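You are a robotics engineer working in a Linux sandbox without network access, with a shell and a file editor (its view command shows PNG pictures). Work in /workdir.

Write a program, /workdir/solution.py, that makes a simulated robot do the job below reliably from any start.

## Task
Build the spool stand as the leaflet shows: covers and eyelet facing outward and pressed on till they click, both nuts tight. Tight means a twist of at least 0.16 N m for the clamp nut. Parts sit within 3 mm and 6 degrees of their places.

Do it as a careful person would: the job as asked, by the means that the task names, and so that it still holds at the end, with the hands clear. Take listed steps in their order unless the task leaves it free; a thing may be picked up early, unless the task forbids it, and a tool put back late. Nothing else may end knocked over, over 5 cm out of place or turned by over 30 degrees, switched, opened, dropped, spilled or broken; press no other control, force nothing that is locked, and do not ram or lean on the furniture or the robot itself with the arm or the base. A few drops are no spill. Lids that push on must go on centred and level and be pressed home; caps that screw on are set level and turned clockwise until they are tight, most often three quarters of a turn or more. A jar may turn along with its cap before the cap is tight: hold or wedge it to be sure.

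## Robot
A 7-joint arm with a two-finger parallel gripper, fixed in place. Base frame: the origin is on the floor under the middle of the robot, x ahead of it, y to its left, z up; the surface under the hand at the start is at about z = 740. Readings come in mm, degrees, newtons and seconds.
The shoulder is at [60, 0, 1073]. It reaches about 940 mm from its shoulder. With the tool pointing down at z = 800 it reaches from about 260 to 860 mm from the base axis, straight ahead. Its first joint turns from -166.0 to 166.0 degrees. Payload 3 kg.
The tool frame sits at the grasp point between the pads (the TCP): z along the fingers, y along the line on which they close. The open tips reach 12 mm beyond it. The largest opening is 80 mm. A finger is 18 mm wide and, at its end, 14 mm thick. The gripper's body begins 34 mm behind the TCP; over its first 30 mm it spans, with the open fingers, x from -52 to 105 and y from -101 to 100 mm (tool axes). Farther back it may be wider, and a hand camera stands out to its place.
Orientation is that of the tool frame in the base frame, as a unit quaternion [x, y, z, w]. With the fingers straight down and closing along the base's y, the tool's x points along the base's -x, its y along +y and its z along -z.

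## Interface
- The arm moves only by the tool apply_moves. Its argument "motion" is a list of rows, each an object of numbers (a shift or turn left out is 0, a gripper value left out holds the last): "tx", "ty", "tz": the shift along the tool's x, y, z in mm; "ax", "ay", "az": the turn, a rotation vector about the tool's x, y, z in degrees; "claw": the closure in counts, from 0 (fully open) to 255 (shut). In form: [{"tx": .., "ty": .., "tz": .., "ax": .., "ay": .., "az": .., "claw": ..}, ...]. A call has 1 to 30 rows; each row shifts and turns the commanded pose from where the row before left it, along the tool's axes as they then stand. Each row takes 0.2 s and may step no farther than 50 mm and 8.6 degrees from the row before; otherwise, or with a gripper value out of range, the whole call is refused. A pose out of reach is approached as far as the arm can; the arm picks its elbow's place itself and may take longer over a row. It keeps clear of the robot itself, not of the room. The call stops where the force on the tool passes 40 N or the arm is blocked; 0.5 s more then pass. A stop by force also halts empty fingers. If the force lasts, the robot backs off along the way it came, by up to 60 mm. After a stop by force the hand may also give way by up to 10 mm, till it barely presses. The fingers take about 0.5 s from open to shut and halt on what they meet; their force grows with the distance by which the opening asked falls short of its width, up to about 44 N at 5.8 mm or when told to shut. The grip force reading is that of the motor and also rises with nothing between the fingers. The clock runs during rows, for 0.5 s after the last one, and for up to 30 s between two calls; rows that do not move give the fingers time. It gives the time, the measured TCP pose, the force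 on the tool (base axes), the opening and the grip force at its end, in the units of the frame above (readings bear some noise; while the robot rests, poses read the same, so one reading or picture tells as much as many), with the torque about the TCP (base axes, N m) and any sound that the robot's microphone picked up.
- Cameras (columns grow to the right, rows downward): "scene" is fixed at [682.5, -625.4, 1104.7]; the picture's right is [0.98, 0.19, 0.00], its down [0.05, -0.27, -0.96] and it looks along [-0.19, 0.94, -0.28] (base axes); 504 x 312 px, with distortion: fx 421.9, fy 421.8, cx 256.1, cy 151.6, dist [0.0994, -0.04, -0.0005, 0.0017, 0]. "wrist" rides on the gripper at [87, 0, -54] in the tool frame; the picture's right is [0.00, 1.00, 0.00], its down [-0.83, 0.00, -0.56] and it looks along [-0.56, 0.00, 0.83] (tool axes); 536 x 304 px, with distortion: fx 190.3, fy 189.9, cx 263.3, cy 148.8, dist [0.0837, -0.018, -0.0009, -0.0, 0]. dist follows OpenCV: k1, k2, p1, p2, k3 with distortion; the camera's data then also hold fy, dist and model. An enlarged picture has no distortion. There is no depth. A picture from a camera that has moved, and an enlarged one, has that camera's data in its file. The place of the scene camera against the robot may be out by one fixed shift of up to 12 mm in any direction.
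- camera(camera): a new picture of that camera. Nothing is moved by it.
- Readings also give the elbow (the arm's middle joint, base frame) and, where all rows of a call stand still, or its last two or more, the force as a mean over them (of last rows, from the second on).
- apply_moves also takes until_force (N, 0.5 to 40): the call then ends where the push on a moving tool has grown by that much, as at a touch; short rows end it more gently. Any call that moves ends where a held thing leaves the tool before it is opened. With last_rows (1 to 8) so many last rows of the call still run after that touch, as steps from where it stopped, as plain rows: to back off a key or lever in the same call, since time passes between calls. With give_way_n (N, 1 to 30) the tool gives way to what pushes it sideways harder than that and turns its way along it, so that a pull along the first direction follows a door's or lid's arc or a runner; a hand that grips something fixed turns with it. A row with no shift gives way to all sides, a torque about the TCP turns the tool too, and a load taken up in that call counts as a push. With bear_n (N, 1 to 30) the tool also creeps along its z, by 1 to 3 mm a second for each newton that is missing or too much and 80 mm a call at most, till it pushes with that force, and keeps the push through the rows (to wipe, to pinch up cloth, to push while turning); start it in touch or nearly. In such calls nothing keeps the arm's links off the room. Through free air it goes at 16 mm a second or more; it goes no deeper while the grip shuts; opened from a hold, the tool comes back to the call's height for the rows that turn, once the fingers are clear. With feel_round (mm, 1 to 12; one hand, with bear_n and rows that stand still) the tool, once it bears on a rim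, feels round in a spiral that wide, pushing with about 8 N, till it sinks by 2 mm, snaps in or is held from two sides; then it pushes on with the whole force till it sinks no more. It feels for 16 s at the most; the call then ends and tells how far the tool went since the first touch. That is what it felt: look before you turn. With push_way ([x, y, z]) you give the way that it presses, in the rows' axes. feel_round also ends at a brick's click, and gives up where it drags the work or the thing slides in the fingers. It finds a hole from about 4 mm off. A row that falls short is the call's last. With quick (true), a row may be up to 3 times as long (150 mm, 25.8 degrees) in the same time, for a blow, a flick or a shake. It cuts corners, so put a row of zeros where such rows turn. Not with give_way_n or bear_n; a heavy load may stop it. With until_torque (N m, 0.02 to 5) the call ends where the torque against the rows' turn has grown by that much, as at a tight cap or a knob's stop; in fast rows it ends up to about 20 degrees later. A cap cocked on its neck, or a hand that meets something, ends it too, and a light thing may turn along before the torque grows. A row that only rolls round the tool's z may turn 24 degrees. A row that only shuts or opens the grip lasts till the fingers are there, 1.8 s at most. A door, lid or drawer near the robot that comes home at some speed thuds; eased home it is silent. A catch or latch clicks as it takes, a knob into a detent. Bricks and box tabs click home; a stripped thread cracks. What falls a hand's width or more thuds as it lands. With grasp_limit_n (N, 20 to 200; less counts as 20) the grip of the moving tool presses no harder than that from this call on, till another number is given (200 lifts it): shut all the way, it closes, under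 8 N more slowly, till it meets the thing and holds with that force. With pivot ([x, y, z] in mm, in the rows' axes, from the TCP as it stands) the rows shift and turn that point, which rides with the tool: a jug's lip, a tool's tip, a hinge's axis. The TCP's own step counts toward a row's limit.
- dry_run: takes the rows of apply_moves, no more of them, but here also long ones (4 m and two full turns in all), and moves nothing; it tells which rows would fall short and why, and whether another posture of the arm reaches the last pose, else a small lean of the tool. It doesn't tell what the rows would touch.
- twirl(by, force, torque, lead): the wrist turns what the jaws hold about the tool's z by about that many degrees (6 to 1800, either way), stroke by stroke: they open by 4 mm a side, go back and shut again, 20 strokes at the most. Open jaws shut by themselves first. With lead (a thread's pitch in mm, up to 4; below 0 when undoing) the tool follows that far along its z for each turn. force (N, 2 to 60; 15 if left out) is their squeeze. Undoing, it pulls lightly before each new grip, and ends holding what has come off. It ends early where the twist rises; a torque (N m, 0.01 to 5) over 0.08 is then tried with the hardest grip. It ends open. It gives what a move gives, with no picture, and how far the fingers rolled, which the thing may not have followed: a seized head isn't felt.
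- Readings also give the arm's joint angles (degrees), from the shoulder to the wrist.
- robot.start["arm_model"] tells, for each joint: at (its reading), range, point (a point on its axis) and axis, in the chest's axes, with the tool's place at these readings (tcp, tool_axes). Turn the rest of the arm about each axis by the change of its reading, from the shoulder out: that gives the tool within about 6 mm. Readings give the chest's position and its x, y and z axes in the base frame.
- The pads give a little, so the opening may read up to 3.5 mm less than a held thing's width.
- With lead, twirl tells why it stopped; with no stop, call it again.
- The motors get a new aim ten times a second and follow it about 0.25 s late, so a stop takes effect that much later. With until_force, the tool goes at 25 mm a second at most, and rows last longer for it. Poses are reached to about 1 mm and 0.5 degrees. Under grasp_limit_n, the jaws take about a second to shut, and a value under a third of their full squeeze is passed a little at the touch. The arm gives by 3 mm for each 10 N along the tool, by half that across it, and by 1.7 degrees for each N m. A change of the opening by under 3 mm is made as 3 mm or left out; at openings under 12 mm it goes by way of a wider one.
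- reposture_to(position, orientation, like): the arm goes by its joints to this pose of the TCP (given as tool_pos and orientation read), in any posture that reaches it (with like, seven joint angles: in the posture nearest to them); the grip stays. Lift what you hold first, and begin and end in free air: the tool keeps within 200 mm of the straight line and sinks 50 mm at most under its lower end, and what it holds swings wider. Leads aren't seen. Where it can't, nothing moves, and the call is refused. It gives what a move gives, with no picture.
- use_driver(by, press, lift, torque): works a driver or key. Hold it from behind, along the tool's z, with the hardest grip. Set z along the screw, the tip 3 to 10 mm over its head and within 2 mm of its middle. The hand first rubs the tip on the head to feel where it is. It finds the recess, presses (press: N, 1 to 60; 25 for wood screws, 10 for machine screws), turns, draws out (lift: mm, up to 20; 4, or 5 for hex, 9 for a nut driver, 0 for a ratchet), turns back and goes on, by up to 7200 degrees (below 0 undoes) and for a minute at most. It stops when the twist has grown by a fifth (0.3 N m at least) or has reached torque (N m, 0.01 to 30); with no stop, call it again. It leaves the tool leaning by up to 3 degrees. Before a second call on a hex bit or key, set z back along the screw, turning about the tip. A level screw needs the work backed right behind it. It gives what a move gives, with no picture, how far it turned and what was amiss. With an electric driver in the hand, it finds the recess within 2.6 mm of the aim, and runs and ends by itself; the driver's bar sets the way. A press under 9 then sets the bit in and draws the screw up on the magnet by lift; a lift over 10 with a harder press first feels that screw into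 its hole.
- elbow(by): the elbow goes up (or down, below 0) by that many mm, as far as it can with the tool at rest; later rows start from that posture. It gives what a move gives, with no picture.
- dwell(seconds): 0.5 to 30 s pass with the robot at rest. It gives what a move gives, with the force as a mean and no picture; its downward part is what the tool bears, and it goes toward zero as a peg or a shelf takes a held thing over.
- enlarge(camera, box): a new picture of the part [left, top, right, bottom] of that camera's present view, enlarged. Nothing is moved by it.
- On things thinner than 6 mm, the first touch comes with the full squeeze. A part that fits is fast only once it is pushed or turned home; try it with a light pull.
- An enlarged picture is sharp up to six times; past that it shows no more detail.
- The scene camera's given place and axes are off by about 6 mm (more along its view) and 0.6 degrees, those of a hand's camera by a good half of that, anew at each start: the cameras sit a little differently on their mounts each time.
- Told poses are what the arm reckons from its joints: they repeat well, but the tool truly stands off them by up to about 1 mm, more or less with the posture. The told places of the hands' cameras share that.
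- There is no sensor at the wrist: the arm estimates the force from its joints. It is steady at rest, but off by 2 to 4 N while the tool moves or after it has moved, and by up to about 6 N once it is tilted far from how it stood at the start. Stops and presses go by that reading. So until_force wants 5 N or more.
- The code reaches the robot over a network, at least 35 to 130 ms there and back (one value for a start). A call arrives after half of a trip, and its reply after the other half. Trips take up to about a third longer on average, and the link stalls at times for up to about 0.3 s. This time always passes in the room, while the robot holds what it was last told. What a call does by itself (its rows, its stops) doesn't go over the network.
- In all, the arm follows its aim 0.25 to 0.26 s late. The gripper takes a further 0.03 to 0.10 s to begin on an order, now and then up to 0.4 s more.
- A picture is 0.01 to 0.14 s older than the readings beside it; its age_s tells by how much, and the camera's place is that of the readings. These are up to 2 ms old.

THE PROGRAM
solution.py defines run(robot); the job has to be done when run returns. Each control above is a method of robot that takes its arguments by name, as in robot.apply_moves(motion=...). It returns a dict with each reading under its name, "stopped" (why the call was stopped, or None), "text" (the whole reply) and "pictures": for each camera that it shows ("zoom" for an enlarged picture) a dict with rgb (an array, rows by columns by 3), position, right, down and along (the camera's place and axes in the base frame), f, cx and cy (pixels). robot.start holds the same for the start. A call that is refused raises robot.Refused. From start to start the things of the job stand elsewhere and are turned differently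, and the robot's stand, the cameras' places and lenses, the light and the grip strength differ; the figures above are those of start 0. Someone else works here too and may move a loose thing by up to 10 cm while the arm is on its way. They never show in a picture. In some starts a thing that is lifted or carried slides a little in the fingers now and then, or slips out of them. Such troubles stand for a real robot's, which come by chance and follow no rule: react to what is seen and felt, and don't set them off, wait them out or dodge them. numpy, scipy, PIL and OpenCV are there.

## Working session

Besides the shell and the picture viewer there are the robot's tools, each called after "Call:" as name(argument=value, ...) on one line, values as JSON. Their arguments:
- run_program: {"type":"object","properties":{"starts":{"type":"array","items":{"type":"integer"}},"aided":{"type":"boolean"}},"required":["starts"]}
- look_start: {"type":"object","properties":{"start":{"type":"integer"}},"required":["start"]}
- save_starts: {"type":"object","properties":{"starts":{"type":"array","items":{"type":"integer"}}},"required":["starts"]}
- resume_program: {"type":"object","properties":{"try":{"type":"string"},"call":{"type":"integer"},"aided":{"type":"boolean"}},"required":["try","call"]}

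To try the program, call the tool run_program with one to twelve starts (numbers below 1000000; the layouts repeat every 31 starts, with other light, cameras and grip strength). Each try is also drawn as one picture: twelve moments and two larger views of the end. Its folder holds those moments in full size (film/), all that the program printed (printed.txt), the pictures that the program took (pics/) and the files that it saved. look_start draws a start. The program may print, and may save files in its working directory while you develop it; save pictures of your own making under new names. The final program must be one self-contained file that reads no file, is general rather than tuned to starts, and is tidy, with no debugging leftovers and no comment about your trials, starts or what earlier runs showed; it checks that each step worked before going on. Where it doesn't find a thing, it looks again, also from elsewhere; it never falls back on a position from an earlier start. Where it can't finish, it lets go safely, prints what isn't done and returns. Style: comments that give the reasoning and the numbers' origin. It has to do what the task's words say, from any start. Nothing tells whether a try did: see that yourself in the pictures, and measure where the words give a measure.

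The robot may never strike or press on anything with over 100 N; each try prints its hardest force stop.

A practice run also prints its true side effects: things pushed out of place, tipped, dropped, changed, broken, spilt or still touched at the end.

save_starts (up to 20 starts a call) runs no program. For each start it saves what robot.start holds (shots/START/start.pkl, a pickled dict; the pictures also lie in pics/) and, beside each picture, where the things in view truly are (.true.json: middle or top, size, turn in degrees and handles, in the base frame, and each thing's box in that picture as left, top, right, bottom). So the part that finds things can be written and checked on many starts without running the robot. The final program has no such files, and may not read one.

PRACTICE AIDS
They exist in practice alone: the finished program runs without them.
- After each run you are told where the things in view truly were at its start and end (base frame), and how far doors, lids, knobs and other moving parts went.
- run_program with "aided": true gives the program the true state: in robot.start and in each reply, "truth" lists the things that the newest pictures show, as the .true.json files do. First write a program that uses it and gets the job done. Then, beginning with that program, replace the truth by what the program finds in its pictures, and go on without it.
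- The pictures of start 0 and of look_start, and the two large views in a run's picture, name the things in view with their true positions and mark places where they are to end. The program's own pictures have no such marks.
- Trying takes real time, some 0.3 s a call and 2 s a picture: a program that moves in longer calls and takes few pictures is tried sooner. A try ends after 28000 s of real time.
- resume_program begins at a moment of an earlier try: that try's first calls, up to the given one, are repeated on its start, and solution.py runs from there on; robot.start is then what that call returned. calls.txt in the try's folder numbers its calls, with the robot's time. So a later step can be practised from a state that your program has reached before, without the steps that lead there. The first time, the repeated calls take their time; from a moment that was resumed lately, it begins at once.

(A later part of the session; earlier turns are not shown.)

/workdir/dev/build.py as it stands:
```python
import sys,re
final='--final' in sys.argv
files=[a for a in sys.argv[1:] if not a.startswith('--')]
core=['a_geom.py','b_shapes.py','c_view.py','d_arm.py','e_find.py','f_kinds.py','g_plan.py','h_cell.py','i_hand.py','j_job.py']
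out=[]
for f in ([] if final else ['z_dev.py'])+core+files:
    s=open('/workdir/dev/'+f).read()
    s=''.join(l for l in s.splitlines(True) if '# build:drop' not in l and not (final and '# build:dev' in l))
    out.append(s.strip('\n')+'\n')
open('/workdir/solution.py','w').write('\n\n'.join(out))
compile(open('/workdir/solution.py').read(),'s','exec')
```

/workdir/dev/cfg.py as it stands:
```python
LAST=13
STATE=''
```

Call:
run_program(starts=[1,2,3,4,5,6,7,8,9,10,11,12], aided=true)

```text
start 1: the program ran to its end; ended at 6 s after 4 calls; force stops 0; side effects: none; picture: runs/029_start1/film.png
truly, at the start (base frame, mm): spool stand base middle [532.0, 293.0, 767.0], turned 54.0 degrees; roller rail middle [428.0, 590.0, 756.0], turned 61.0 degrees; roller bearing middle [354.0, 367.0, 755.0], turned -45.0 degrees; roller bearing middle [315.0, 406.0, 755.0], turned -45.0 degrees; roller rail middle [801.0, 153.0, 757.0], turned -12.0 degrees; roller bearing middle [613.0, 116.0, 755.0], turned -47.0 degrees; roller bearing middle [651.0, 76.0, 755.0], turned -47.0 degrees; clamp bar middle [630.0, 8.0, 758.0], turned -47.0 degrees; filament guide middle [241.0, 395.0, 753.0], turned 88.0 degrees; rail cover middle [341.0, 480.0, 760.0], turned -45.0 degrees; clamp nut middle [162.0, 440.0, 754.0], turned 7.0 degrees; rail cover middle [726.0, 98.0, 760.0], turned -47.0 degrees; clamp nut middle [708.0, 3.0, 754.0], turned 103.0 degrees; guide eyelet middle [340.0, 326.0, 756.0], turned 12.0 degrees; stand rail board middle [326.0, 466.0, 748.0], turned -45.0 degrees; teal t-shirt middle [176.0, 709.0, 784.0], its own corners (two of the hem, then the upper outer ends) [[248.0, 648.0, 743.0], [155.0, 703.0, 742.0], [324.0, 743.0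, 752.0], [183.0, 618.0, 741.0]], the middle of its top edge [121.0, 810.0, 745.0], 12% lying open
truly, at the end (base frame, mm): spool stand base middle [532.0, 293.0, 767.0], turned 54.0 degrees; roller rail middle [428.0, 590.0, 756.0], turned 61.0 degrees; roller bearing middle [354.0, 367.0, 755.0], turned -45.0 degrees; roller bearing middle [315.0, 406.0, 755.0], turned -45.0 degrees; roller rail middle [801.0, 153.0, 757.0], turned -12.0 degrees; roller bearing middle [613.0, 116.0, 755.0], turned -47.0 degrees; roller bearing middle [651.0, 76.0, 755.0], turned -47.0 degrees; clamp bar middle [630.0, 8.0, 758.0], turned -47.0 degrees; filament guide middle [241.0, 395.0, 753.0], turned 88.0 degrees; rail cover middle [341.0, 480.0, 760.0], turned -45.0 degrees; clamp nut middle [162.0, 440.0, 754.0], turned 7.0 degrees; rail cover middle [726.0, 98.0, 760.0], turned -47.0 degrees; clamp nut middle [708.0, 3.0, 754.0], turned 103.0 degrees; guide eyelet middle [340.0, 326.0, 756.0], turned 12.0 degrees; stand rail board middle [326.0, 466.0, 748.0], turned -45.0 degrees; teal t-shirt middle [176.0, 709.0, 784.0], its own corners (two of the hem, then the upper outer ends) [[248.0, 648.0, 743.0], [155.0, 703.0, 742.0], [324.0, 743.0, 752.0], [183.0, 618.0, 741.0]], the middle of its top edge [121.0, 810.0, 745.0], 12% lying open
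failed KeyError('yaw') 0

start 2: the program ran to its end; ended at 36 s after 18 calls; force stops 0; side effects: none; picture: runs/029_start2/film.png
truly, at the start (base frame, mm): spool stand base middle [548.0, 478.0, 767.0], turned -39.0 degrees; roller rail middle [424.0, 712.0, 757.0], turned 129.0 degrees; roller bearing middle [394.0, 544.0, 755.0], turned -46.0 degrees; roller bearing middle [356.0, 584.0, 755.0], turned -46.0 degrees; roller rail middle [846.0, 352.0, 757.0], turned -71.0 degrees; roller bearing middle [644.0, 330.0, 755.0], turned -58.0 degrees; roller bearing middle [673.0, 283.0, 755.0], turned -58.0 degrees; clamp bar middle [639.0, 221.0, 758.0], turned -58.0 degrees; filament guide middle [264.0, 575.0, 753.0], turned 161.0 degrees; rail cover middle [383.0, 657.0, 760.0], turned -46.0 degrees; clamp nut middle [374.0, 783.0, 754.0], turned -118.0 degrees; rail cover middle [752.0, 291.0, 760.0], turned -58.0 degrees; clamp nut middle [797.0, 185.0, 754.0], turned -140.0 degrees; guide eyelet middle [328.0, 606.0, 756.0], turned 39.0 degrees; stand clamp board middle [734.0, 280.0, 748.0], turned -58.0 degrees; stand rail board middle [368.0, 643.0, 748.0], turned -46.0 degrees
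truly, at the end (base frame, mm): spool stand base middle [548.0, 478.0, 767.0], turned -39.0 degrees; roller rail middle [424.0, 712.0, 757.0], turned 129.0 degrees; roller bearing middle [394.0, 544.0, 755.0], turned -46.0 degrees; roller bearing middle [356.0, 584.0, 755.0], turned -46.0 degrees; roller rail middle [846.0, 352.0, 757.0], turned -71.0 degrees; roller bearing middle [644.0, 330.0, 755.0], turned -58.0 degrees; roller bearing middle [673.0, 283.0, 755.0], turned -58.0 degrees; clamp bar middle [639.0, 221.0, 758.0], turned -58.0 degrees; filament guide middle [264.0, 575.0, 753.0], turned 161.0 degrees; rail cover middle [383.0, 657.0, 760.0], turned -46.0 degrees; clamp nut middle [374.0, 783.0, 754.0], turned -118.0 degrees; rail cover middle [752.0, 291.0, 760.0], turned -58.0 degrees; clamp nut middle [797.0, 185.0, 754.0], turned -140.0 degrees; guide eyelet middle [328.0, 606.0, 756.0], turned 39.0 degrees; stand rail board middle [368.0, 643.0, 748.0], turned -46.0 degrees; teal t-shirt middle [211.0, 885.0, 784.0], its own corners (two of the hem, then the upper outer ends) [[283.0, 825.0, 743.0], [190.0, 880.0, 742.0], [359.0, 920.0, 752.0], [218.0, 794.0, 741.0]], the middle of its top edge [156.0, 986.0, 745.0], 12% lying open
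failed KeyError('yaw') 0

start 3: the program ran to its end; ended at 36 s after 18 calls; force stops 0; side effects: none; picture: runs/029_start3/film.png
truly, at the start (base frame, mm): spool stand base middle [539.0, 340.0, 767.0], turned 131.0 degrees; roller rail middle [471.0, 696.0, 749.0], turned -126.0 degrees; roller bearing middle [374.0, 449.0, 755.0], turned -35.0 degrees; roller bearing middle [329.0, 481.0, 755.0], turned -35.0 degrees; roller rail middle [837.0, 242.0, 754.0], turned 75.0 degrees; roller bearing middle [597.0, 155.0, 755.0], turned -45.0 degrees; roller bearing middle [636.0, 116.0, 755.0], turned -45.0 degrees; clamp bar middle [616.0, 47.0, 758.0], turned -45.0 degrees; filament guide middle [277.0, 425.0, 753.0], turned -80.0 degrees; rail cover middle [342.0, 559.0, 760.0], turned -35.0 degrees; clamp nut middle [309.0, 523.0, 754.0], turned -77.0 degrees; rail cover middle [710.0, 140.0, 760.0], turned -45.0 degrees; clamp nut middle [736.0, 46.0, 754.0], turned -7.0 degrees; guide eyelet middle [409.0, 504.0, 756.0], turned 100.0 degrees; stand clamp board middle [696.0, 126.0, 748.0], turned -45.0 degrees
truly, at the end (base frame, mm): spool stand base middle [539.0, 340.0, 767.0], turned 131.0 degrees; roller rail middle [471.0, 696.0, 749.0], turned -126.0 degrees; roller bearing middle [374.0, 449.0, 755.0], turned -35.0 degrees; roller bearing middle [329.0, 481.0, 755.0], turned -35.0 degrees; roller rail middle [837.0, 242.0, 754.0], turned 75.0 degrees; roller bearing middle [597.0, 155.0, 755.0], turned -45.0 degrees; roller bearing middle [636.0, 116.0, 755.0], turned -45.0 degrees; clamp bar middle [616.0, 47.0, 758.0], turned -45.0 degrees; filament guide middle [277.0, 425.0, 753.0], turned -80.0 degrees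; rail cover middle [342.0, 559.0, 760.0], turned -35.0 degrees; clamp nut middle [309.0, 523.0, 754.0], turned -77.0 degrees; rail cover middle [710.0, 140.0, 760.0], turned -45.0 degrees; clamp nut middle [736.0, 46.0, 754.0], turned -7.0 degrees; guide eyelet middle [409.0, 504.0, 756.0], turned 100.0 degrees; stand rail board middle [330.0, 542.0, 748.0], turned -35.0 degrees; teal t-shirt middle [176.0, 779.0, 784.0], its own corners (two of the hem, then the upper outer ends) [[248.0, 719.0, 743.0], [155.0, 773.0, 742.0], [324.0, 814.0, 752.0], [183.0, 688.0, 741.0]], the middle of its top edge [121.0, 880.0, 745.0], 12% lying open
failed KeyError('yaw') 0

start 4: the program ran to its end; ended at 37 s after 18 calls; force stops 0; side effects: none; picture: runs/029_start4/film.png
truly, at the start (base frame, mm): spool stand base middle [562.0, 380.0, 767.0], turned -36.0 degrees; roller rail middle [447.0, 661.0, 757.0], turned 117.0 degrees; roller bearing middle [396.0, 464.0, 755.0], turned -48.0 degrees; roller bearing middle [359.0, 504.0, 755.0], turned -48.0 degrees; roller rail middle [897.0, 301.0, 756.0], turned -101.0 degrees; roller bearing middle [692.0, 215.0, 755.0], turned -47.0 degrees; roller bearing middle [729.0, 175.0, 755.0], turned -47.0 degrees; clamp bar middle [708.0, 107.0, 758.0], turned -47.0 degrees; filament guide middle [229.0, 514.0, 753.0], turned 122.0 degrees; rail cover middle [387.0, 578.0, 760.0], turned -48.0 degrees; clamp nut middle [303.0, 535.0, 754.0], turned -142.0 degrees; rail cover middle [804.0, 198.0, 760.0], turned -47.0 degrees; clamp nut middle [737.0, 127.0, 754.0], turned -147.0 degrees; guide eyelet middle [456.0, 516.0, 756.0], turned 2.0 degrees; stand rail board middle [372.0, 564.0, 748.0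], turned -48.0 degrees
truly, at the end (base frame, mm): spool stand base middle [562.0, 380.0, 767.0], turned -36.0 degrees; roller rail middle [447.0, 661.0, 757.0], turned 117.0 degrees; roller bearing middle [396.0, 464.0, 755.0], turned -48.0 degrees; roller bearing middle [359.0, 504.0, 755.0], turned -48.0 degrees; roller rail middle [897.0, 301.0, 756.0], turned -101.0 degrees; roller bearing middle [692.0, 215.0, 755.0], turned -47.0 degrees; roller bearing middle [729.0, 175.0, 755.0], turned -47.0 degrees; clamp bar middle [708.0, 107.0, 758.0], turned -47.0 degrees; filament guide middle [229.0, 514.0, 753.0], turned 122.0 degrees; rail cover middle [387.0, 578.0, 760.0], turned -48.0 degrees; clamp nut middle [303.0, 535.0, 754.0], turned -142.0 degrees; rail cover middle [804.0, 198.0, 760.0], turned -47.0 degrees; clamp nut middle [737.0, 127.0, 754.0], turned -147.0 degrees; guide eyelet middle [456.0, 516.0, 756.0], turned 2.0 degrees; stand rail board middle [372.0, 564.0, 748.0], turned -48.0 degrees; teal t-shirt middle [211.0, 815.0, 784.0], its own corners (two of the hem, then the upper outer ends) [[284.0, 754.0, 743.0], [190.0, 809.0, 742.0], [360.0, 849.0, 752.0], [218.0, 724.0, 741.0]], the middle of its top edge [156.0, 916.0, 745.0], 12% lying open
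failed KeyError('yaw') 0

start 5: the program ran to its end; ended at 36 s after 18 calls; force stops 0; side effects: none; picture: runs/029_start5/film.png
truly, at the start (base frame, mm): spool stand base middle [569.0, 380.0, 767.0], turned -43.0 degrees; roller rail middle [477.0, 725.0, 754.0], turned -89.0 degrees; roller bearing middle [373.0, 483.0, 755.0], turned -53.0 degrees; roller bearing middle [340.0, 526.0, 755.0], turned -53.0 degrees; roller rail middle [850.0, 269.0, 757.0], turned 161.0 degrees; roller bearing middle [659.0, 241.0, 755.0], turned -48.0 degrees; roller bearing middle [696.0, 201.0, 755.0], turned -48.0 degrees; clamp bar middle [674.0, 133.0, 758.0], turned -48.0 degrees; filament guide middle [252.0, 481.0, 753.0], turned -147.0 degrees; rail cover middle [374.0, 597.0, 760.0], turned -53.0 degrees; clamp nut middle [426.0, 524.0, 754.0], turned -156.0 degrees; rail cover middle [771.0, 222.0, 760.0], turned -48.0 degrees; clamp nut middle [814.0, 111.0, 754.0], turned 120.0 degrees; guide eyelet middle [313.0, 486.0, 756.0], turned 24.0 degrees
truly, at the end (base frame, mm): spool stand base middle [569.0, 380.0, 767.0], turned -43.0 degrees; roller rail middle [477.0, 725.0, 754.0], turned -89.0 degrees; roller bearing middle [373.0, 483.0, 755.0], turned -53.0 degrees; roller bearing middle [340.0, 526.0, 755.0], turned -53.0 degrees; roller rail middle [850.0, 269.0, 757.0], turned 161.0 degrees; roller bearing middle [659.0, 241.0, 755.0], turned -48.0 degrees; roller bearing middle [696.0, 201.0, 755.0], turned -48.0 degrees; clamp bar middle [674.0, 133.0, 758.0], turned -48.0 degrees; filament guide middle [252.0, 481.0, 753.0], turned -147.0 degrees; rail cover middle [374.0, 597.0, 760.0], turned -53.0 degrees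; clamp nut middle [426.0, 524.0, 754.0], turned -156.0 degrees; rail cover middle [771.0, 222.0, 760.0], turned -48.0 degrees; clamp nut middle [814.0, 111.0, 754.0], turned 120.0 degrees; guide eyelet middle [313.0, 486.0, 756.0], turned 24.0 degrees; stand rail board middle [358.0, 584.0, 748.0], turned -53.0 degrees; teal t-shirt middle [211.0, 815.0, 784.0], its own corners (two of the hem, then the upper outer ends) [[284.0, 754.0, 743.0], [190.0, 809.0, 742.0], [360.0, 849.0, 752.0], [218.0, 724.0, 741.0]], the middle of its top edge [156.0, 916.0, 745.0], 12% lying open
failed KeyError('yaw') 0

start 6: the program ran to its end; ended at 38 s after 18 calls; force stops 0; side effects: none; picture: runs/029_start6/film.png
truly, at the start (base frame, mm): spool stand base middle [633.0, 393.0, 767.0], turned -131.0 degrees; roller rail middle [495.0, 629.0, 757.0], turned -44.0 degrees; roller bearing middle [458.0, 461.0, 755.0], turned -44.0 degrees; roller bearing middle [419.0, 499.0, 755.0], turned -44.0 degrees; roller rail middle [894.0, 263.0, 757.0], turned -48.0 degrees; roller bearing middle [725.0, 230.0, 755.0], turned -48.0 degrees; roller bearing middle [762.0, 189.0, 755.0], turned -48.0 degrees; clamp bar middle [740.0, 122.0, 758.0], turned -48.0 degrees; filament guide middle [342.0, 520.0, 753.0], turned -7.0 degrees; rail cover middle [442.0, 574.0, 760.0], turned -44.0 degrees; clamp nut middle [505.0, 508.0, 754.0], turned -92.0 degrees; rail cover middle [837.0, 211.0, 760.0], turned -48.0 degrees; clamp nut middle [833.0, 48.0, 754.0], turned -117.0 degrees; guide eyelet middle [399.0, 540.0, 756.0], turned 25.0 degrees; stand rail board middle [428.0, 559.0, 748.0], turned -44.0 degrees
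truly, at the end (base frame, mm): spool stand base middle [633.0, 393.0, 767.0], turned -131.0 degrees; roller rail middle [495.0, 629.0, 757.0], turned -44.0 degrees; roller bearing middle [458.0, 461.0, 755.0], turned -44.0 degrees; roller bearing middle [419.0, 499.0, 755.0], turned -44.0 degrees; roller rail middle [894.0, 263.0, 757.0], turned -48.0 degrees; roller bearing middle [725.0, 230.0, 755.0], turned -48.0 degrees; roller bearing middle [762.0, 189.0, 755.0], turned -48.0 degrees; clamp bar middle [740.0, 122.0, 758.0], turned -48.0 degrees; filament guide middle [342.0, 520.0, 753.0], turned -7.0 degrees; rail cover middle [442.0, 574.0, 760.0], turned -44.0 degrees; clamp nut middle [505.0, 508.0, 754.0], turned -92.0 degrees; rail cover middle [837.0, 211.0, 760.0], turned -48.0 degrees; clamp nut middle [833.0, 48.0, 754.0], turned -117.0 degrees; guide eyelet middle [399.0, 540.0, 756.0], turned 25.0 degrees; stand rail board middle [428.0, 559.0, 748.0], turned -44.0 degrees; teal t-shirt middle [282.0, 815.0, 784.0], its own corners (two of the hem, then the upper outer ends) [[354.0, 754.0, 743.0], [261.0, 809.0, 742.0], [430.0, 849.0, 752.0], [289.0, 724.0, 741.0]], the middle of its top edge [227.0, 916.0, 745.0], 12% lying open
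failed KeyError('yaw') 0

start 7: the program ran to its end; ended at 37 s after 18 calls; force stops 0; side effects: none; picture: runs/029_start7/film.png
truly, at the start (base frame, mm): spool stand base middle [503.0, 353.0, 767.0], turned -38.0 degrees; roller rail middle [411.0, 671.0, 757.0], turned -45.0 degrees; roller bearing middle [372.0, 449.0, 755.0], turned -44.0 degrees; roller bearing middle [333.0, 487.0, 755.0], turned -44.0 degrees; roller rail middle [808.0, 282.0, 755.0], turned 48.0 degrees; roller bearing middle [596.0, 157.0, 755.0], turned -36.0 degrees; roller bearing middle [640.0, 124.0, 755.0], turned -36.0 degrees; clamp bar middle [632.0, 54.0, 758.0], turned -36.0 degrees; filament guide middle [221.0, 470.0, 753.0], turned 54.0 degrees; rail cover middle [357.0, 562.0, 760.0], turned -44.0 degrees; clamp nut middle [286.0, 533.0, 754.0], turned -44.0 degrees; rail cover middle [710.0, 161.0, 760.0], turned -36.0 degrees; clamp nut middle [642.0, 226.0, 754.0], turned 133.0 degrees; guide eyelet middle [322.0, 439.0, 756.0], turned 48.0 degrees; stand clamp board middle [698.0, 144.0, 748.0], turned -36.0 degrees
truly, at the end (base frame, mm): spool stand base middle [503.0, 353.0, 767.0], turned -38.0 degrees; roller rail middle [411.0, 671.0, 757.0], turned -45.0 degrees; roller bearing middle [372.0, 449.0, 755.0], turned -44.0 degrees; roller bearing middle [333.0, 487.0, 755.0], turned -44.0 degrees; roller rail middle [808.0, 282.0, 755.0], turned 48.0 degrees; roller bearing middle [596.0, 157.0, 755.0], turned -36.0 degrees; roller bearing middle [640.0, 124.0, 755.0], turned -36.0 degrees; clamp bar middle [632.0, 54.0, 758.0], turned -36.0 degrees; filament guide middle [221.0, 470.0, 753.0], turned 54.0 degrees;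 rail cover middle [357.0, 562.0, 760.0], turned -44.0 degrees; clamp nut middle [286.0, 533.0, 754.0], turned -44.0 degrees; rail cover middle [710.0, 161.0, 760.0], turned -36.0 degrees; clamp nut middle [642.0, 226.0, 754.0], turned 133.0 degrees; guide eyelet middle [322.0, 439.0, 756.0], turned 48.0 degrees; stand rail board middle [343.0, 548.0, 748.0], turned -44.0 degrees; teal t-shirt middle [176.0, 779.0, 784.0], its own corners (two of the hem, then the upper outer ends) [[248.0, 719.0, 743.0], [155.0, 773.0, 742.0], [324.0, 814.0, 752.0], [182.0, 688.0, 741.0]], the middle of its top edge [120.0, 880.0, 745.0], 12% lying open
failed KeyError('yaw') 0

start 8: the program ran to its end; ended at 38 s after 18 calls; force stops 0; side effects: none; picture: runs/029_start8/film.png
truly, at the start (base frame, mm): spool stand base middle [475.0, 293.0, 767.0], turned 127.0 degrees; roller rail middle [392.0, 644.0, 754.0], turned 85.0 degrees; roller bearing middle [306.0, 401.0, 755.0], turned -49.0 degrees; roller bearing middle [270.0, 442.0, 755.0], turned -49.0 degrees; roller rail middle [727.0, 184.0, 757.0], turned -43.0 degrees; roller bearing middle [560.0, 137.0, 755.0], turned -43.0 degrees; roller bearing middle [601.0, 100.0, 755.0], turned -43.0 degrees; clamp bar middle [584.0, 31.0, 758.0], turned -43.0 degrees; filament guide middle [199.0, 442.0, 753.0], turned 178.0 degrees; rail cover middle [301.0, 515.0, 760.0], turned -49.0 degrees; clamp nut middle [245.0, 476.0, 754.0], turned 175.0 degrees; rail cover middle [674.0, 127.0, 760.0], turned -43.0 degrees; clamp nut middle [722.0, 23.0, 754.0], turned -120.0 degrees; guide eyelet middle [219.0, 375.0, 756.0], turned 5.0 degrees; stand rail board middle [285.0, 502.0, 748.0], turned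 -49.0 degrees; teal t-shirt middle [141.0, 744.0, 784.0], its own corners (two of the hem, then the upper outer ends) [[213.0, 683.0, 743.0], [120.0, 738.0, 742.0], [289.0, 778.0, 752.0], [147.0, 653.0, 741.0]], the middle of its top edge [85.0, 845.0, 745.0], 12% lying open
truly, at the end (base frame, mm): spool stand base middle [475.0, 293.0, 767.0], turned 127.0 degrees; roller rail middle [392.0, 644.0, 754.0], turned 85.0 degrees; roller bearing middle [306.0, 401.0, 755.0], turned -49.0 degrees; roller bearing middle [270.0, 442.0, 755.0], turned -49.0 degrees; roller rail middle [727.0, 184.0, 757.0], turned -43.0 degrees; roller bearing middle [560.0, 137.0, 755.0], turned -43.0 degrees; roller bearing middle [601.0, 100.0, 755.0], turned -43.0 degrees; clamp bar middle [584.0, 31.0, 758.0], turned -43.0 degrees; filament guide middle [199.0, 442.0, 753.0], turned 178.0 degrees; rail cover middle [301.0, 515.0, 760.0], turned -49.0 degrees; clamp nut middle [245.0, 476.0, 754.0], turned 175.0 degrees; rail cover middle [674.0, 127.0, 760.0], turned -43.0 degrees; clamp nut middle [722.0, 23.0, 754.0], turned -120.0 degrees; guide eyelet middle [219.0, 375.0, 756.0], turned 5.0 degrees; stand rail board middle [285.0, 502.0, 748.0], turned -49.0 degrees; teal t-shirt middle [141.0, 744.0, 784.0], its own corners (two of the hem, then the upper outer ends) [[213.0, 683.0, 743.0], [120.0, 738.0, 742.0], [289.0, 778.0, 752.0], [147.0, 653.0, 741.0]], the middle of its top edge [85.0, 845.0, 745.0], 12% lying open
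failed KeyError('yaw') 0

start 9: the program ran to its end; ended at 9 s after 6 calls; force stops 0; side effects: none; picture: runs/029_start9/film.png
truly, at the start (base frame, mm): spool stand base middle [615.0, 302.0, 767.0], turned -30.0 degrees; roller rail middle [475.0, 545.0, 757.0], turned -42.0 degrees; roller bearing middle [443.0, 375.0, 755.0], turned -42.0 degrees; roller bearing middle [402.0, 412.0, 755.0], turned -42.0 degrees; roller rail middle [907.0, 165.0, 757.0], turned -61.0 degrees; roller bearing middle [712.0, 149.0, 755.0], turned -52.0 degrees; roller bearing middle [745.0, 105.0, 755.0], turned -52.0 degrees; clamp bar middle [718.0, 40.0, 758.0], turned -52.0 degrees; filament guide middle [491.0, 427.0, 753.0], turned -23.0 degrees; rail cover middle [423.0, 488.0, 760.0], turned -42.0 degrees; clamp nut middle [362.0, 439.0, 754.0], turned -21.0 degrees; rail cover middle [822.0, 121.0, 760.0], turned -52.0 degrees; clamp nut middle [888.0, 23.0, 754.0], turned 69.0 degrees; guide eyelet middle [366.0, 371.0, 756.0], turned -28.0 degrees; stand rail board middle [409.0, 473.0, 748.0], turned -42.0 degrees
truly, at the end (base frame, mm): spool stand base middle [615.0, 302.0, 767.0], turned -30.0 degrees; roller rail middle [475.0, 545.0, 757.0], turned -42.0 degrees; roller bearing middle [443.0, 375.0, 755.0], turned -42.0 degrees; roller bearing middle [402.0, 412.0, 755.0], turned -42.0 degrees; roller rail middle [907.0, 165.0, 757.0], turned -61.0 degrees; roller bearing middle [712.0, 149.0, 755.0], turned -52.0 degrees; roller bearing middle [745.0, 105.0, 755.0], turned -52.0 degrees; clamp bar middle [718.0, 40.0, 758.0], turned -52.0 degrees; filament guide middle [491.0, 427.0, 753.0], turned -23.0 degrees;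 rail cover middle [423.0, 488.0, 760.0], turned -42.0 degrees; clamp nut middle [362.0, 439.0, 754.0], turned -21.0 degrees; rail cover middle [822.0, 121.0, 760.0], turned -52.0 degrees; clamp nut middle [888.0, 23.0, 754.0], turned 69.0 degrees; guide eyelet middle [366.0, 371.0, 756.0], turned -28.0 degrees; stand rail board middle [409.0, 473.0, 748.0], turned -42.0 degrees; teal t-shirt middle [282.0, 744.0, 784.0], its own corners (two of the hem, then the upper outer ends) [[354.0, 683.0, 743.0], [261.0, 738.0, 742.0], [430.0, 778.0, 752.0], [289.0, 653.0, 741.0]], the middle of its top edge [227.0, 845.0, 745.0], 12% lying open
failed KeyError('yaw') 0

start 10: the program ran to its end; ended at 39 s after 18 calls; force stops 0; side effects: none; picture: runs/029_start10/film.png
truly, at the start (base frame, mm): spool stand base middle [574.0, 336.0, 767.0], turned -129.0 degrees; roller rail middle [400.0, 534.0, 757.0], turned -45.0 degrees; roller bearing middle [359.0, 366.0, 755.0], turned -45.0 degrees; roller bearing middle [320.0, 405.0, 755.0], turned -45.0 degrees; roller rail middle [782.0, 145.0, 757.0], turned -43.0 degrees; roller bearing middle [616.0, 99.0, 755.0], turned -43.0 degrees; roller bearing middle [656.0, 61.0, 755.0], turned -43.0 degrees; clamp bar middle [639.0, -8.0, 758.0], turned -43.0 degrees; filament guide middle [247.0, 391.0, 753.0], turned 45.0 degrees; rail cover middle [345.0, 480.0, 760.0], turned -45.0 degrees; clamp nut middle [274.0, 451.0, 754.0], turned -45.0 degrees; rail cover middle [730.0, 89.0, 760.0], turned -43.0 degrees; clamp nut middle [740.0, 14.0, 754.0], turned 172.0 degrees; guide eyelet middle [243.0, 348.0, 756.0], turned 43.0 degrees; stand rail board middle [331.0, 465.0, 748.0], turned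 -45.0 degrees; teal t-shirt middle [176.0, 709.0, 784.0], its own corners (two of the hem, then the upper outer ends) [[248.0, 648.0, 743.0], [155.0, 703.0, 742.0], [324.0, 743.0, 752.0], [183.0, 618.0, 741.0]], the middle of its top edge [121.0, 810.0, 745.0], 12% lying open
truly, at the end (base frame, mm): spool stand base middle [574.0, 336.0, 767.0], turned -129.0 degrees; roller rail middle [400.0, 534.0, 757.0], turned -45.0 degrees; roller bearing middle [359.0, 366.0, 755.0], turned -45.0 degrees; roller bearing middle [320.0, 405.0, 755.0], turned -45.0 degrees; roller rail middle [782.0, 145.0, 757.0], turned -43.0 degrees; roller bearing middle [616.0, 99.0, 755.0], turned -43.0 degrees; roller bearing middle [656.0, 61.0, 755.0], turned -43.0 degrees; clamp bar middle [639.0, -8.0, 758.0], turned -43.0 degrees; filament guide middle [247.0, 391.0, 753.0], turned 45.0 degrees; rail cover middle [345.0, 480.0, 760.0], turned -45.0 degrees; clamp nut middle [274.0, 451.0, 754.0], turned -45.0 degrees; rail cover middle [730.0, 89.0, 760.0], turned -43.0 degrees; clamp nut middle [740.0, 14.0, 754.0], turned 172.0 degrees; guide eyelet middle [243.0, 348.0, 756.0], turned 43.0 degrees; stand rail board middle [331.0, 465.0, 748.0], turned -45.0 degrees; teal t-shirt middle [176.0, 709.0, 784.0], its own corners (two of the hem, then the upper outer ends) [[248.0, 648.0, 743.0], [155.0, 703.0, 742.0], [324.0, 743.0, 752.0], [183.0, 618.0, 741.0]], the middle of its top edge [121.0, 810.0, 745.0], 12% lying open
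failed KeyError('yaw') 0

start 11: the program ran to its end; ended at 6 s after 4 calls; force stops 0; side effects: none; picture: runs/029_start11/film.png
truly, at the start (base frame, mm): spool stand base middle [549.0, 438.0, 767.0], turned -37.0 degrees; roller rail middle [393.0, 715.0, 757.0], turned 174.0 degrees; roller bearing middle [320.0, 503.0, 755.0], turned -52.0 degrees; roller bearing middle [287.0, 546.0, 755.0], turned -52.0 degrees; roller rail middle [764.0, 285.0, 757.0], turned -41.0 degrees; roller bearing middle [600.0, 232.0, 755.0], turned -41.0 degrees; roller bearing middle [642.0, 196.0, 755.0], turned -41.0 degrees; clamp bar middle [628.0, 126.0, 758.0], turned -41.0 degrees; filament guide middle [252.0, 498.0, 753.0], turned 76.0 degrees; rail cover middle [320.0, 617.0, 760.0], turned -52.0 degrees; clamp nut middle [375.0, 519.0, 754.0], turned -143.0 degrees; rail cover middle [714.0, 227.0, 760.0], turned -41.0 degrees; clamp nut middle [755.0, 144.0, 754.0], turned 164.0 degrees; guide eyelet middle [276.0, 592.0, 756.0], turned -56.0 degrees; stand clamp board middle [701.0, 212.0, 748.0], turned -41.0 degrees
truly, at the end (base frame, mm): spool stand base middle [549.0, 438.0, 767.0], turned -37.0 degrees; roller rail middle [393.0, 715.0, 757.0], turned 174.0 degrees; roller bearing middle [320.0, 503.0, 755.0], turned -52.0 degrees; roller bearing middle [287.0, 546.0, 755.0], turned -52.0 degrees; roller rail middle [764.0, 285.0, 757.0], turned -41.0 degrees; roller bearing middle [600.0, 232.0, 755.0], turned -41.0 degrees; roller bearing middle [642.0, 196.0, 755.0], turned -41.0 degrees; clamp bar middle [628.0, 126.0, 758.0], turned -41.0 degrees; filament guide middle [252.0, 498.0, 753.0], turned 76.0 degrees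; rail cover middle [320.0, 617.0, 760.0], turned -52.0 degrees; clamp nut middle [375.0, 519.0, 754.0], turned -143.0 degrees; rail cover middle [714.0, 227.0, 760.0], turned -41.0 degrees; clamp nut middle [755.0, 144.0, 754.0], turned 164.0 degrees; guide eyelet middle [276.0, 592.0, 756.0], turned -56.0 degrees; stand rail board middle [304.0, 605.0, 748.0], turned -52.0 degrees; teal t-shirt middle [176.0, 850.0, 784.0], its own corners (two of the hem, then the upper outer ends) [[248.0, 789.0, 743.0], [155.0, 844.0, 742.0], [324.0, 884.0, 752.0], [182.0, 759.0, 741.0]], the middle of its top edge [120.0, 951.0, 745.0], 12% lying open
failed KeyError('yaw') 0

start 12: the program ran to its end; ended at 10 s after 6 calls; force stops 0; side effects: none; picture: runs/029_start12/film.png
truly, at the start (base frame, mm): spool stand base middle [573.0, 331.0, 767.0], turned -41.0 degrees; roller rail middle [463.0, 638.0, 749.0], turned -54.0 degrees; roller bearing middle [372.0, 387.0, 755.0], turned -51.0 degrees; roller bearing middle [338.0, 430.0, 755.0], turned -51.0 degrees; roller rail middle [810.0, 185.0, 757.0], turned -39.0 degrees; roller bearing middle [648.0, 126.0, 755.0], turned -39.0 degrees; roller bearing middle [691.0, 92.0, 755.0], turned -39.0 degrees; clamp bar middle [680.0, 22.0, 758.0], turned -39.0 degrees; filament guide middle [278.0, 378.0, 753.0], turned 124.0 degrees; rail cover middle [371.0, 501.0, 760.0], turned -51.0 degrees; clamp nut middle [287.0, 467.0, 754.0], turned 50.0 degrees; rail cover middle [762.0, 125.0, 760.0], turned -39.0 degrees; clamp nut middle [806.0, 47.0, 754.0], turned -41.0 degrees; guide eyelet middle [428.0, 428.0, 756.0], turned 52.0 degrees; stand rail board middle [355.0, 489.0, 748.0],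 turned -51.0 degrees
truly, at the end (base frame, mm): spool stand base middle [573.0, 331.0, 767.0], turned -41.0 degrees; roller rail middle [463.0, 638.0, 749.0], turned -54.0 degrees; roller bearing middle [372.0, 387.0, 755.0], turned -51.0 degrees; roller bearing middle [338.0, 430.0, 755.0], turned -51.0 degrees; roller rail middle [810.0, 185.0, 757.0], turned -39.0 degrees; roller bearing middle [648.0, 126.0, 755.0], turned -39.0 degrees; roller bearing middle [691.0, 92.0, 755.0], turned -39.0 degrees; clamp bar middle [680.0, 22.0, 758.0], turned -39.0 degrees; filament guide middle [278.0, 378.0, 753.0], turned 124.0 degrees; rail cover middle [371.0, 501.0, 760.0], turned -51.0 degrees; clamp nut middle [287.0, 467.0, 754.0], turned 50.0 degrees; rail cover middle [762.0, 125.0, 760.0], turned -39.0 degrees; clamp nut middle [806.0, 47.0, 754.0], turned -41.0 degrees; guide eyelet middle [428.0, 428.0, 756.0], turned 52.0 degrees; stand rail board middle [355.0, 489.0, 748.0], turned -51.0 degrees; teal t-shirt middle [211.0, 744.0, 784.0], its own corners (two of the hem, then the upper outer ends) [[284.0, 683.0, 743.0], [190.0, 738.0, 742.0], [359.0, 778.0, 752.0], [218.0, 653.0, 741.0]], the middle of its top edge [156.0, 845.0, 745.0], 12% lying open
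failed KeyError('yaw') 0
```

```bash
cd /workdir/dev; ls; cat z_dev.py; cat mk.py; cat e5.py; wc -l *.py
```

```text
a_geom.py
b_shapes.py
bak1
build.py
c_view.py
cfg.py
d_arm.py
e1.py
e2.py
e3.py
e4.py
e5.py
e_find.py
ed.py
f_kinds.py
fit0.pkl
fit1.pkl
g_plan.py
h_cell.py
i_hand.py
j_job.py
mk.py
old_arm.py
rect.py
t_bench.py
t_col.py
t_dims.py
t_dims2.py
t_find.py
t_find2.py
t_find3.py
t_grasps.py
t_ik.py
t_lib.py
t_m.py
t_plan.py
t_shapes0.py
x0.py
x1.py
x2.py
x3.py
x_lib.py
z_dev.py
import pickle, time, base64, zlib
import numpy as np
np.set_printoptions(suppress=True, linewidth=200)
_LOG = []
_T = [0, time.time(), 0]
def LOG(*a):
    s = ' '.join(str(x) for x in a).replace('array', '').replace('np.float64', '')
    s = ' '.join(s.split()).replace('([', '[').replace('])', ']').replace('[ ', '[').replace(' ]', ']').replace(' ,', ',').replace('-0.,', '0,').replace('-0. ', '0 ').replace('-0.]', '0]').replace('.,', ',').replace('. ', ' ').replace('.]', ']').replace(',', '')
    try:
        with open('log.txt', 'a') as f: f.write(f'{_T[0]:.0f} #{_T[2]} {s}\n')
    except OSError: pass
def NOTE(r):
    _T[0] = r['t']
    extra = {k: v for k, v in r.items() if k not in ('stopped', 'text', 't', 'tool_pos', 'orientation', 'ft_force', 'wrist_torque', 'opening', 'grasp_force', 'joint angles', 'elbow', 'chest position', 'chest axes', 'arm_model', 'pictures', 'truth', 'mean force', "joints allow a turn about the tool's z of")}
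    extra = {k: v for k, v in extra.items() if not k.startswith('stopped') and 'its own' not in k}
    st = r['stopped']
    if st and 'by as much as was asked' in st: st = None
    if st or extra: LOG('   !', st, extra or '', r['ft_force'])
class Counting:
    def __init__(s, robot): s.r = robot; s.start = robot.start; s.Refused = robot.Refused
    def __getattr__(s, n):
        f = getattr(s.r, n)
        def call(**k):
            _T[2] += 1
            r = f(**k)
            if n == 'enlarge' and r.get('truth'):
                L = [(t['name'].split()[-1], *(int(x) for x in t['centre']), int(t['yaw']), t['tilt']) for t in r['truth']]
                with open('truth.txt', 'a') as o: o.write(f'{_T[2]} {L}\n')
            return r
        return call

def SHOW(tag, view, things, screens=()):
    import cv2
    im = (255 * (view.rgb / 255.) ** .6).astype(np.uint8)
    im = cv2.resize(im, None, fx=1.5, fy=1.5, interpolation=cv2.INTER_CUBIC)
    for k, (S, T) in enumerate(things):
        for p in view.visible_edges(S, T, screens)[1]:
            cv2.circle(im, tuple(np.round((p + .5) * 1.5 - .5).astype(int)), 1, [(255, 0, 0), (0, 255, 255), (255, 255, 0)][k % 3], -1)
    cv2.imwrite(f'ov{_T[2]:04d}_{tag}.jpg', im[..., ::-1])
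def KEEP(tag, view, **k):
    pic = dict(rgb=view.rgb, f=view.f, cx=view.centre[0], cy=view.centre[1], position=view.told[:3, 3], right=view.told[:3, 0], down=view.told[:3, 1], along=view.told[:3, 2])
    import cv2
    pic['rgb'] = cv2.imencode('.png', view.rgb)[1]
    with open('keep.pkl', 'ab') as f: pickle.dump(dict(tag=tag, call=_T[2], pic=pic, mount=np.linalg.inv(view.told) @ view.pose, **k), f)

def TRACE(*a):
    try:
        with open('trace.txt', 'a') as f: f.write(f'{_T[0]:.0f} #{_T[2]} ' + ' '.join(str(x) for x in a) + '\n')
    except OSError: pass
class Enough(Exception): pass
_START = [None]
def MARK(c, seat):
    k = c.seats.index(seat)
    if not c.held and not c.way_out:
        c.arm.send([{'tz': 0}])
        idx = {id(p): i for i, p in enumerate(c.parts)}
        S = dict(start=_START[0], mount=c.mount, grey=c.grey, boards=c.boards, base=c.base, leaflet=c.leaflet, parts=[(p.kind.name, p.pose, p.seat) for p in c.parts],
                 seats=[(idx.get(id(s.part)), s.done) for s in c.seats], last_seen={k.name: v for k, v in c.last_seen.items()}, fixed=c.fixed.z.astype(np.float16), rests=c.rests.z.astype(np.float16), camera=c.camera, lens=c.lens, frame=c.frame, call=_T[2])
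        open(f'state_{_T[2]}.bin', 'wb').write(zlib.compress(pickle.dumps(S)))
    LOG('STEP', k, seat.kind.name, round(time.time() - _T[1]))
    if k >= LAST: raise Enough
# mk.py LAST [run k]
import sys,base64,pickle,zlib,subprocess
last=int(sys.argv[1]); st=''
if len(sys.argv)>2:
    b=open(f'/workdir/runs/{sys.argv[2]}/state_{sys.argv[3]}.bin','rb').read(); st=base64.b64encode(b).decode()
    print('resume at call',pickle.loads(zlib.decompress(b))['call'])
open('/workdir/dev/cfg.py','w').write(f'LAST={last}\nSTATE={st!r}\n')
subprocess.run(['python3','/workdir/dev/build.py','cfg.py','x0.py','e5.py'])
def run(robot):
    import traceback
    robot,c=restore(robot)
    try:
        if not STATE: c.survey()
        c.build(c.seats)
        c.travel(shifted(c.arm.pose,60*Z))
        LOG('DONE',round(time.time()-_T[1])); print('done')
    except Enough: pass
    except Exception as e:
        LOG(traceback.format_exc()[-700:]); print('failed',repr(e),[s.done for s in c.seats].index(False))
   177 a_geom.py
    96 b_shapes.py
    11 build.py
   179 c_view.py
     2 cfg.py
   169 d_arm.py
    50 e1.py
    38 e2.py
    19 e3.py
     6 e4.py
    11 e5.py
   236 e_find.py
     3 ed.py
   140 f_kinds.py
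   165 g_plan.py
   347 h_cell.py
   211 i_hand.py
   287 j_job.py
     8 mk.py
   152 old_arm.py
    23 rect.py
    15 t_bench.py
    30 t_col.py
    50 t_dims.py
    31 t_dims2.py
    24 t_find.py
    20 t_find2.py
    23 t_find3.py
     7 t_grasps.py
    13 t_ik.py
    24 t_lib.py
     5 t_m.py
    17 t_plan.py
    19 t_shapes0.py
    21 x0.py
    16 x1.py
    17 x2.py
    19 x3.py
    41 x_lib.py
    61 z_dev.py
  2783 total
```

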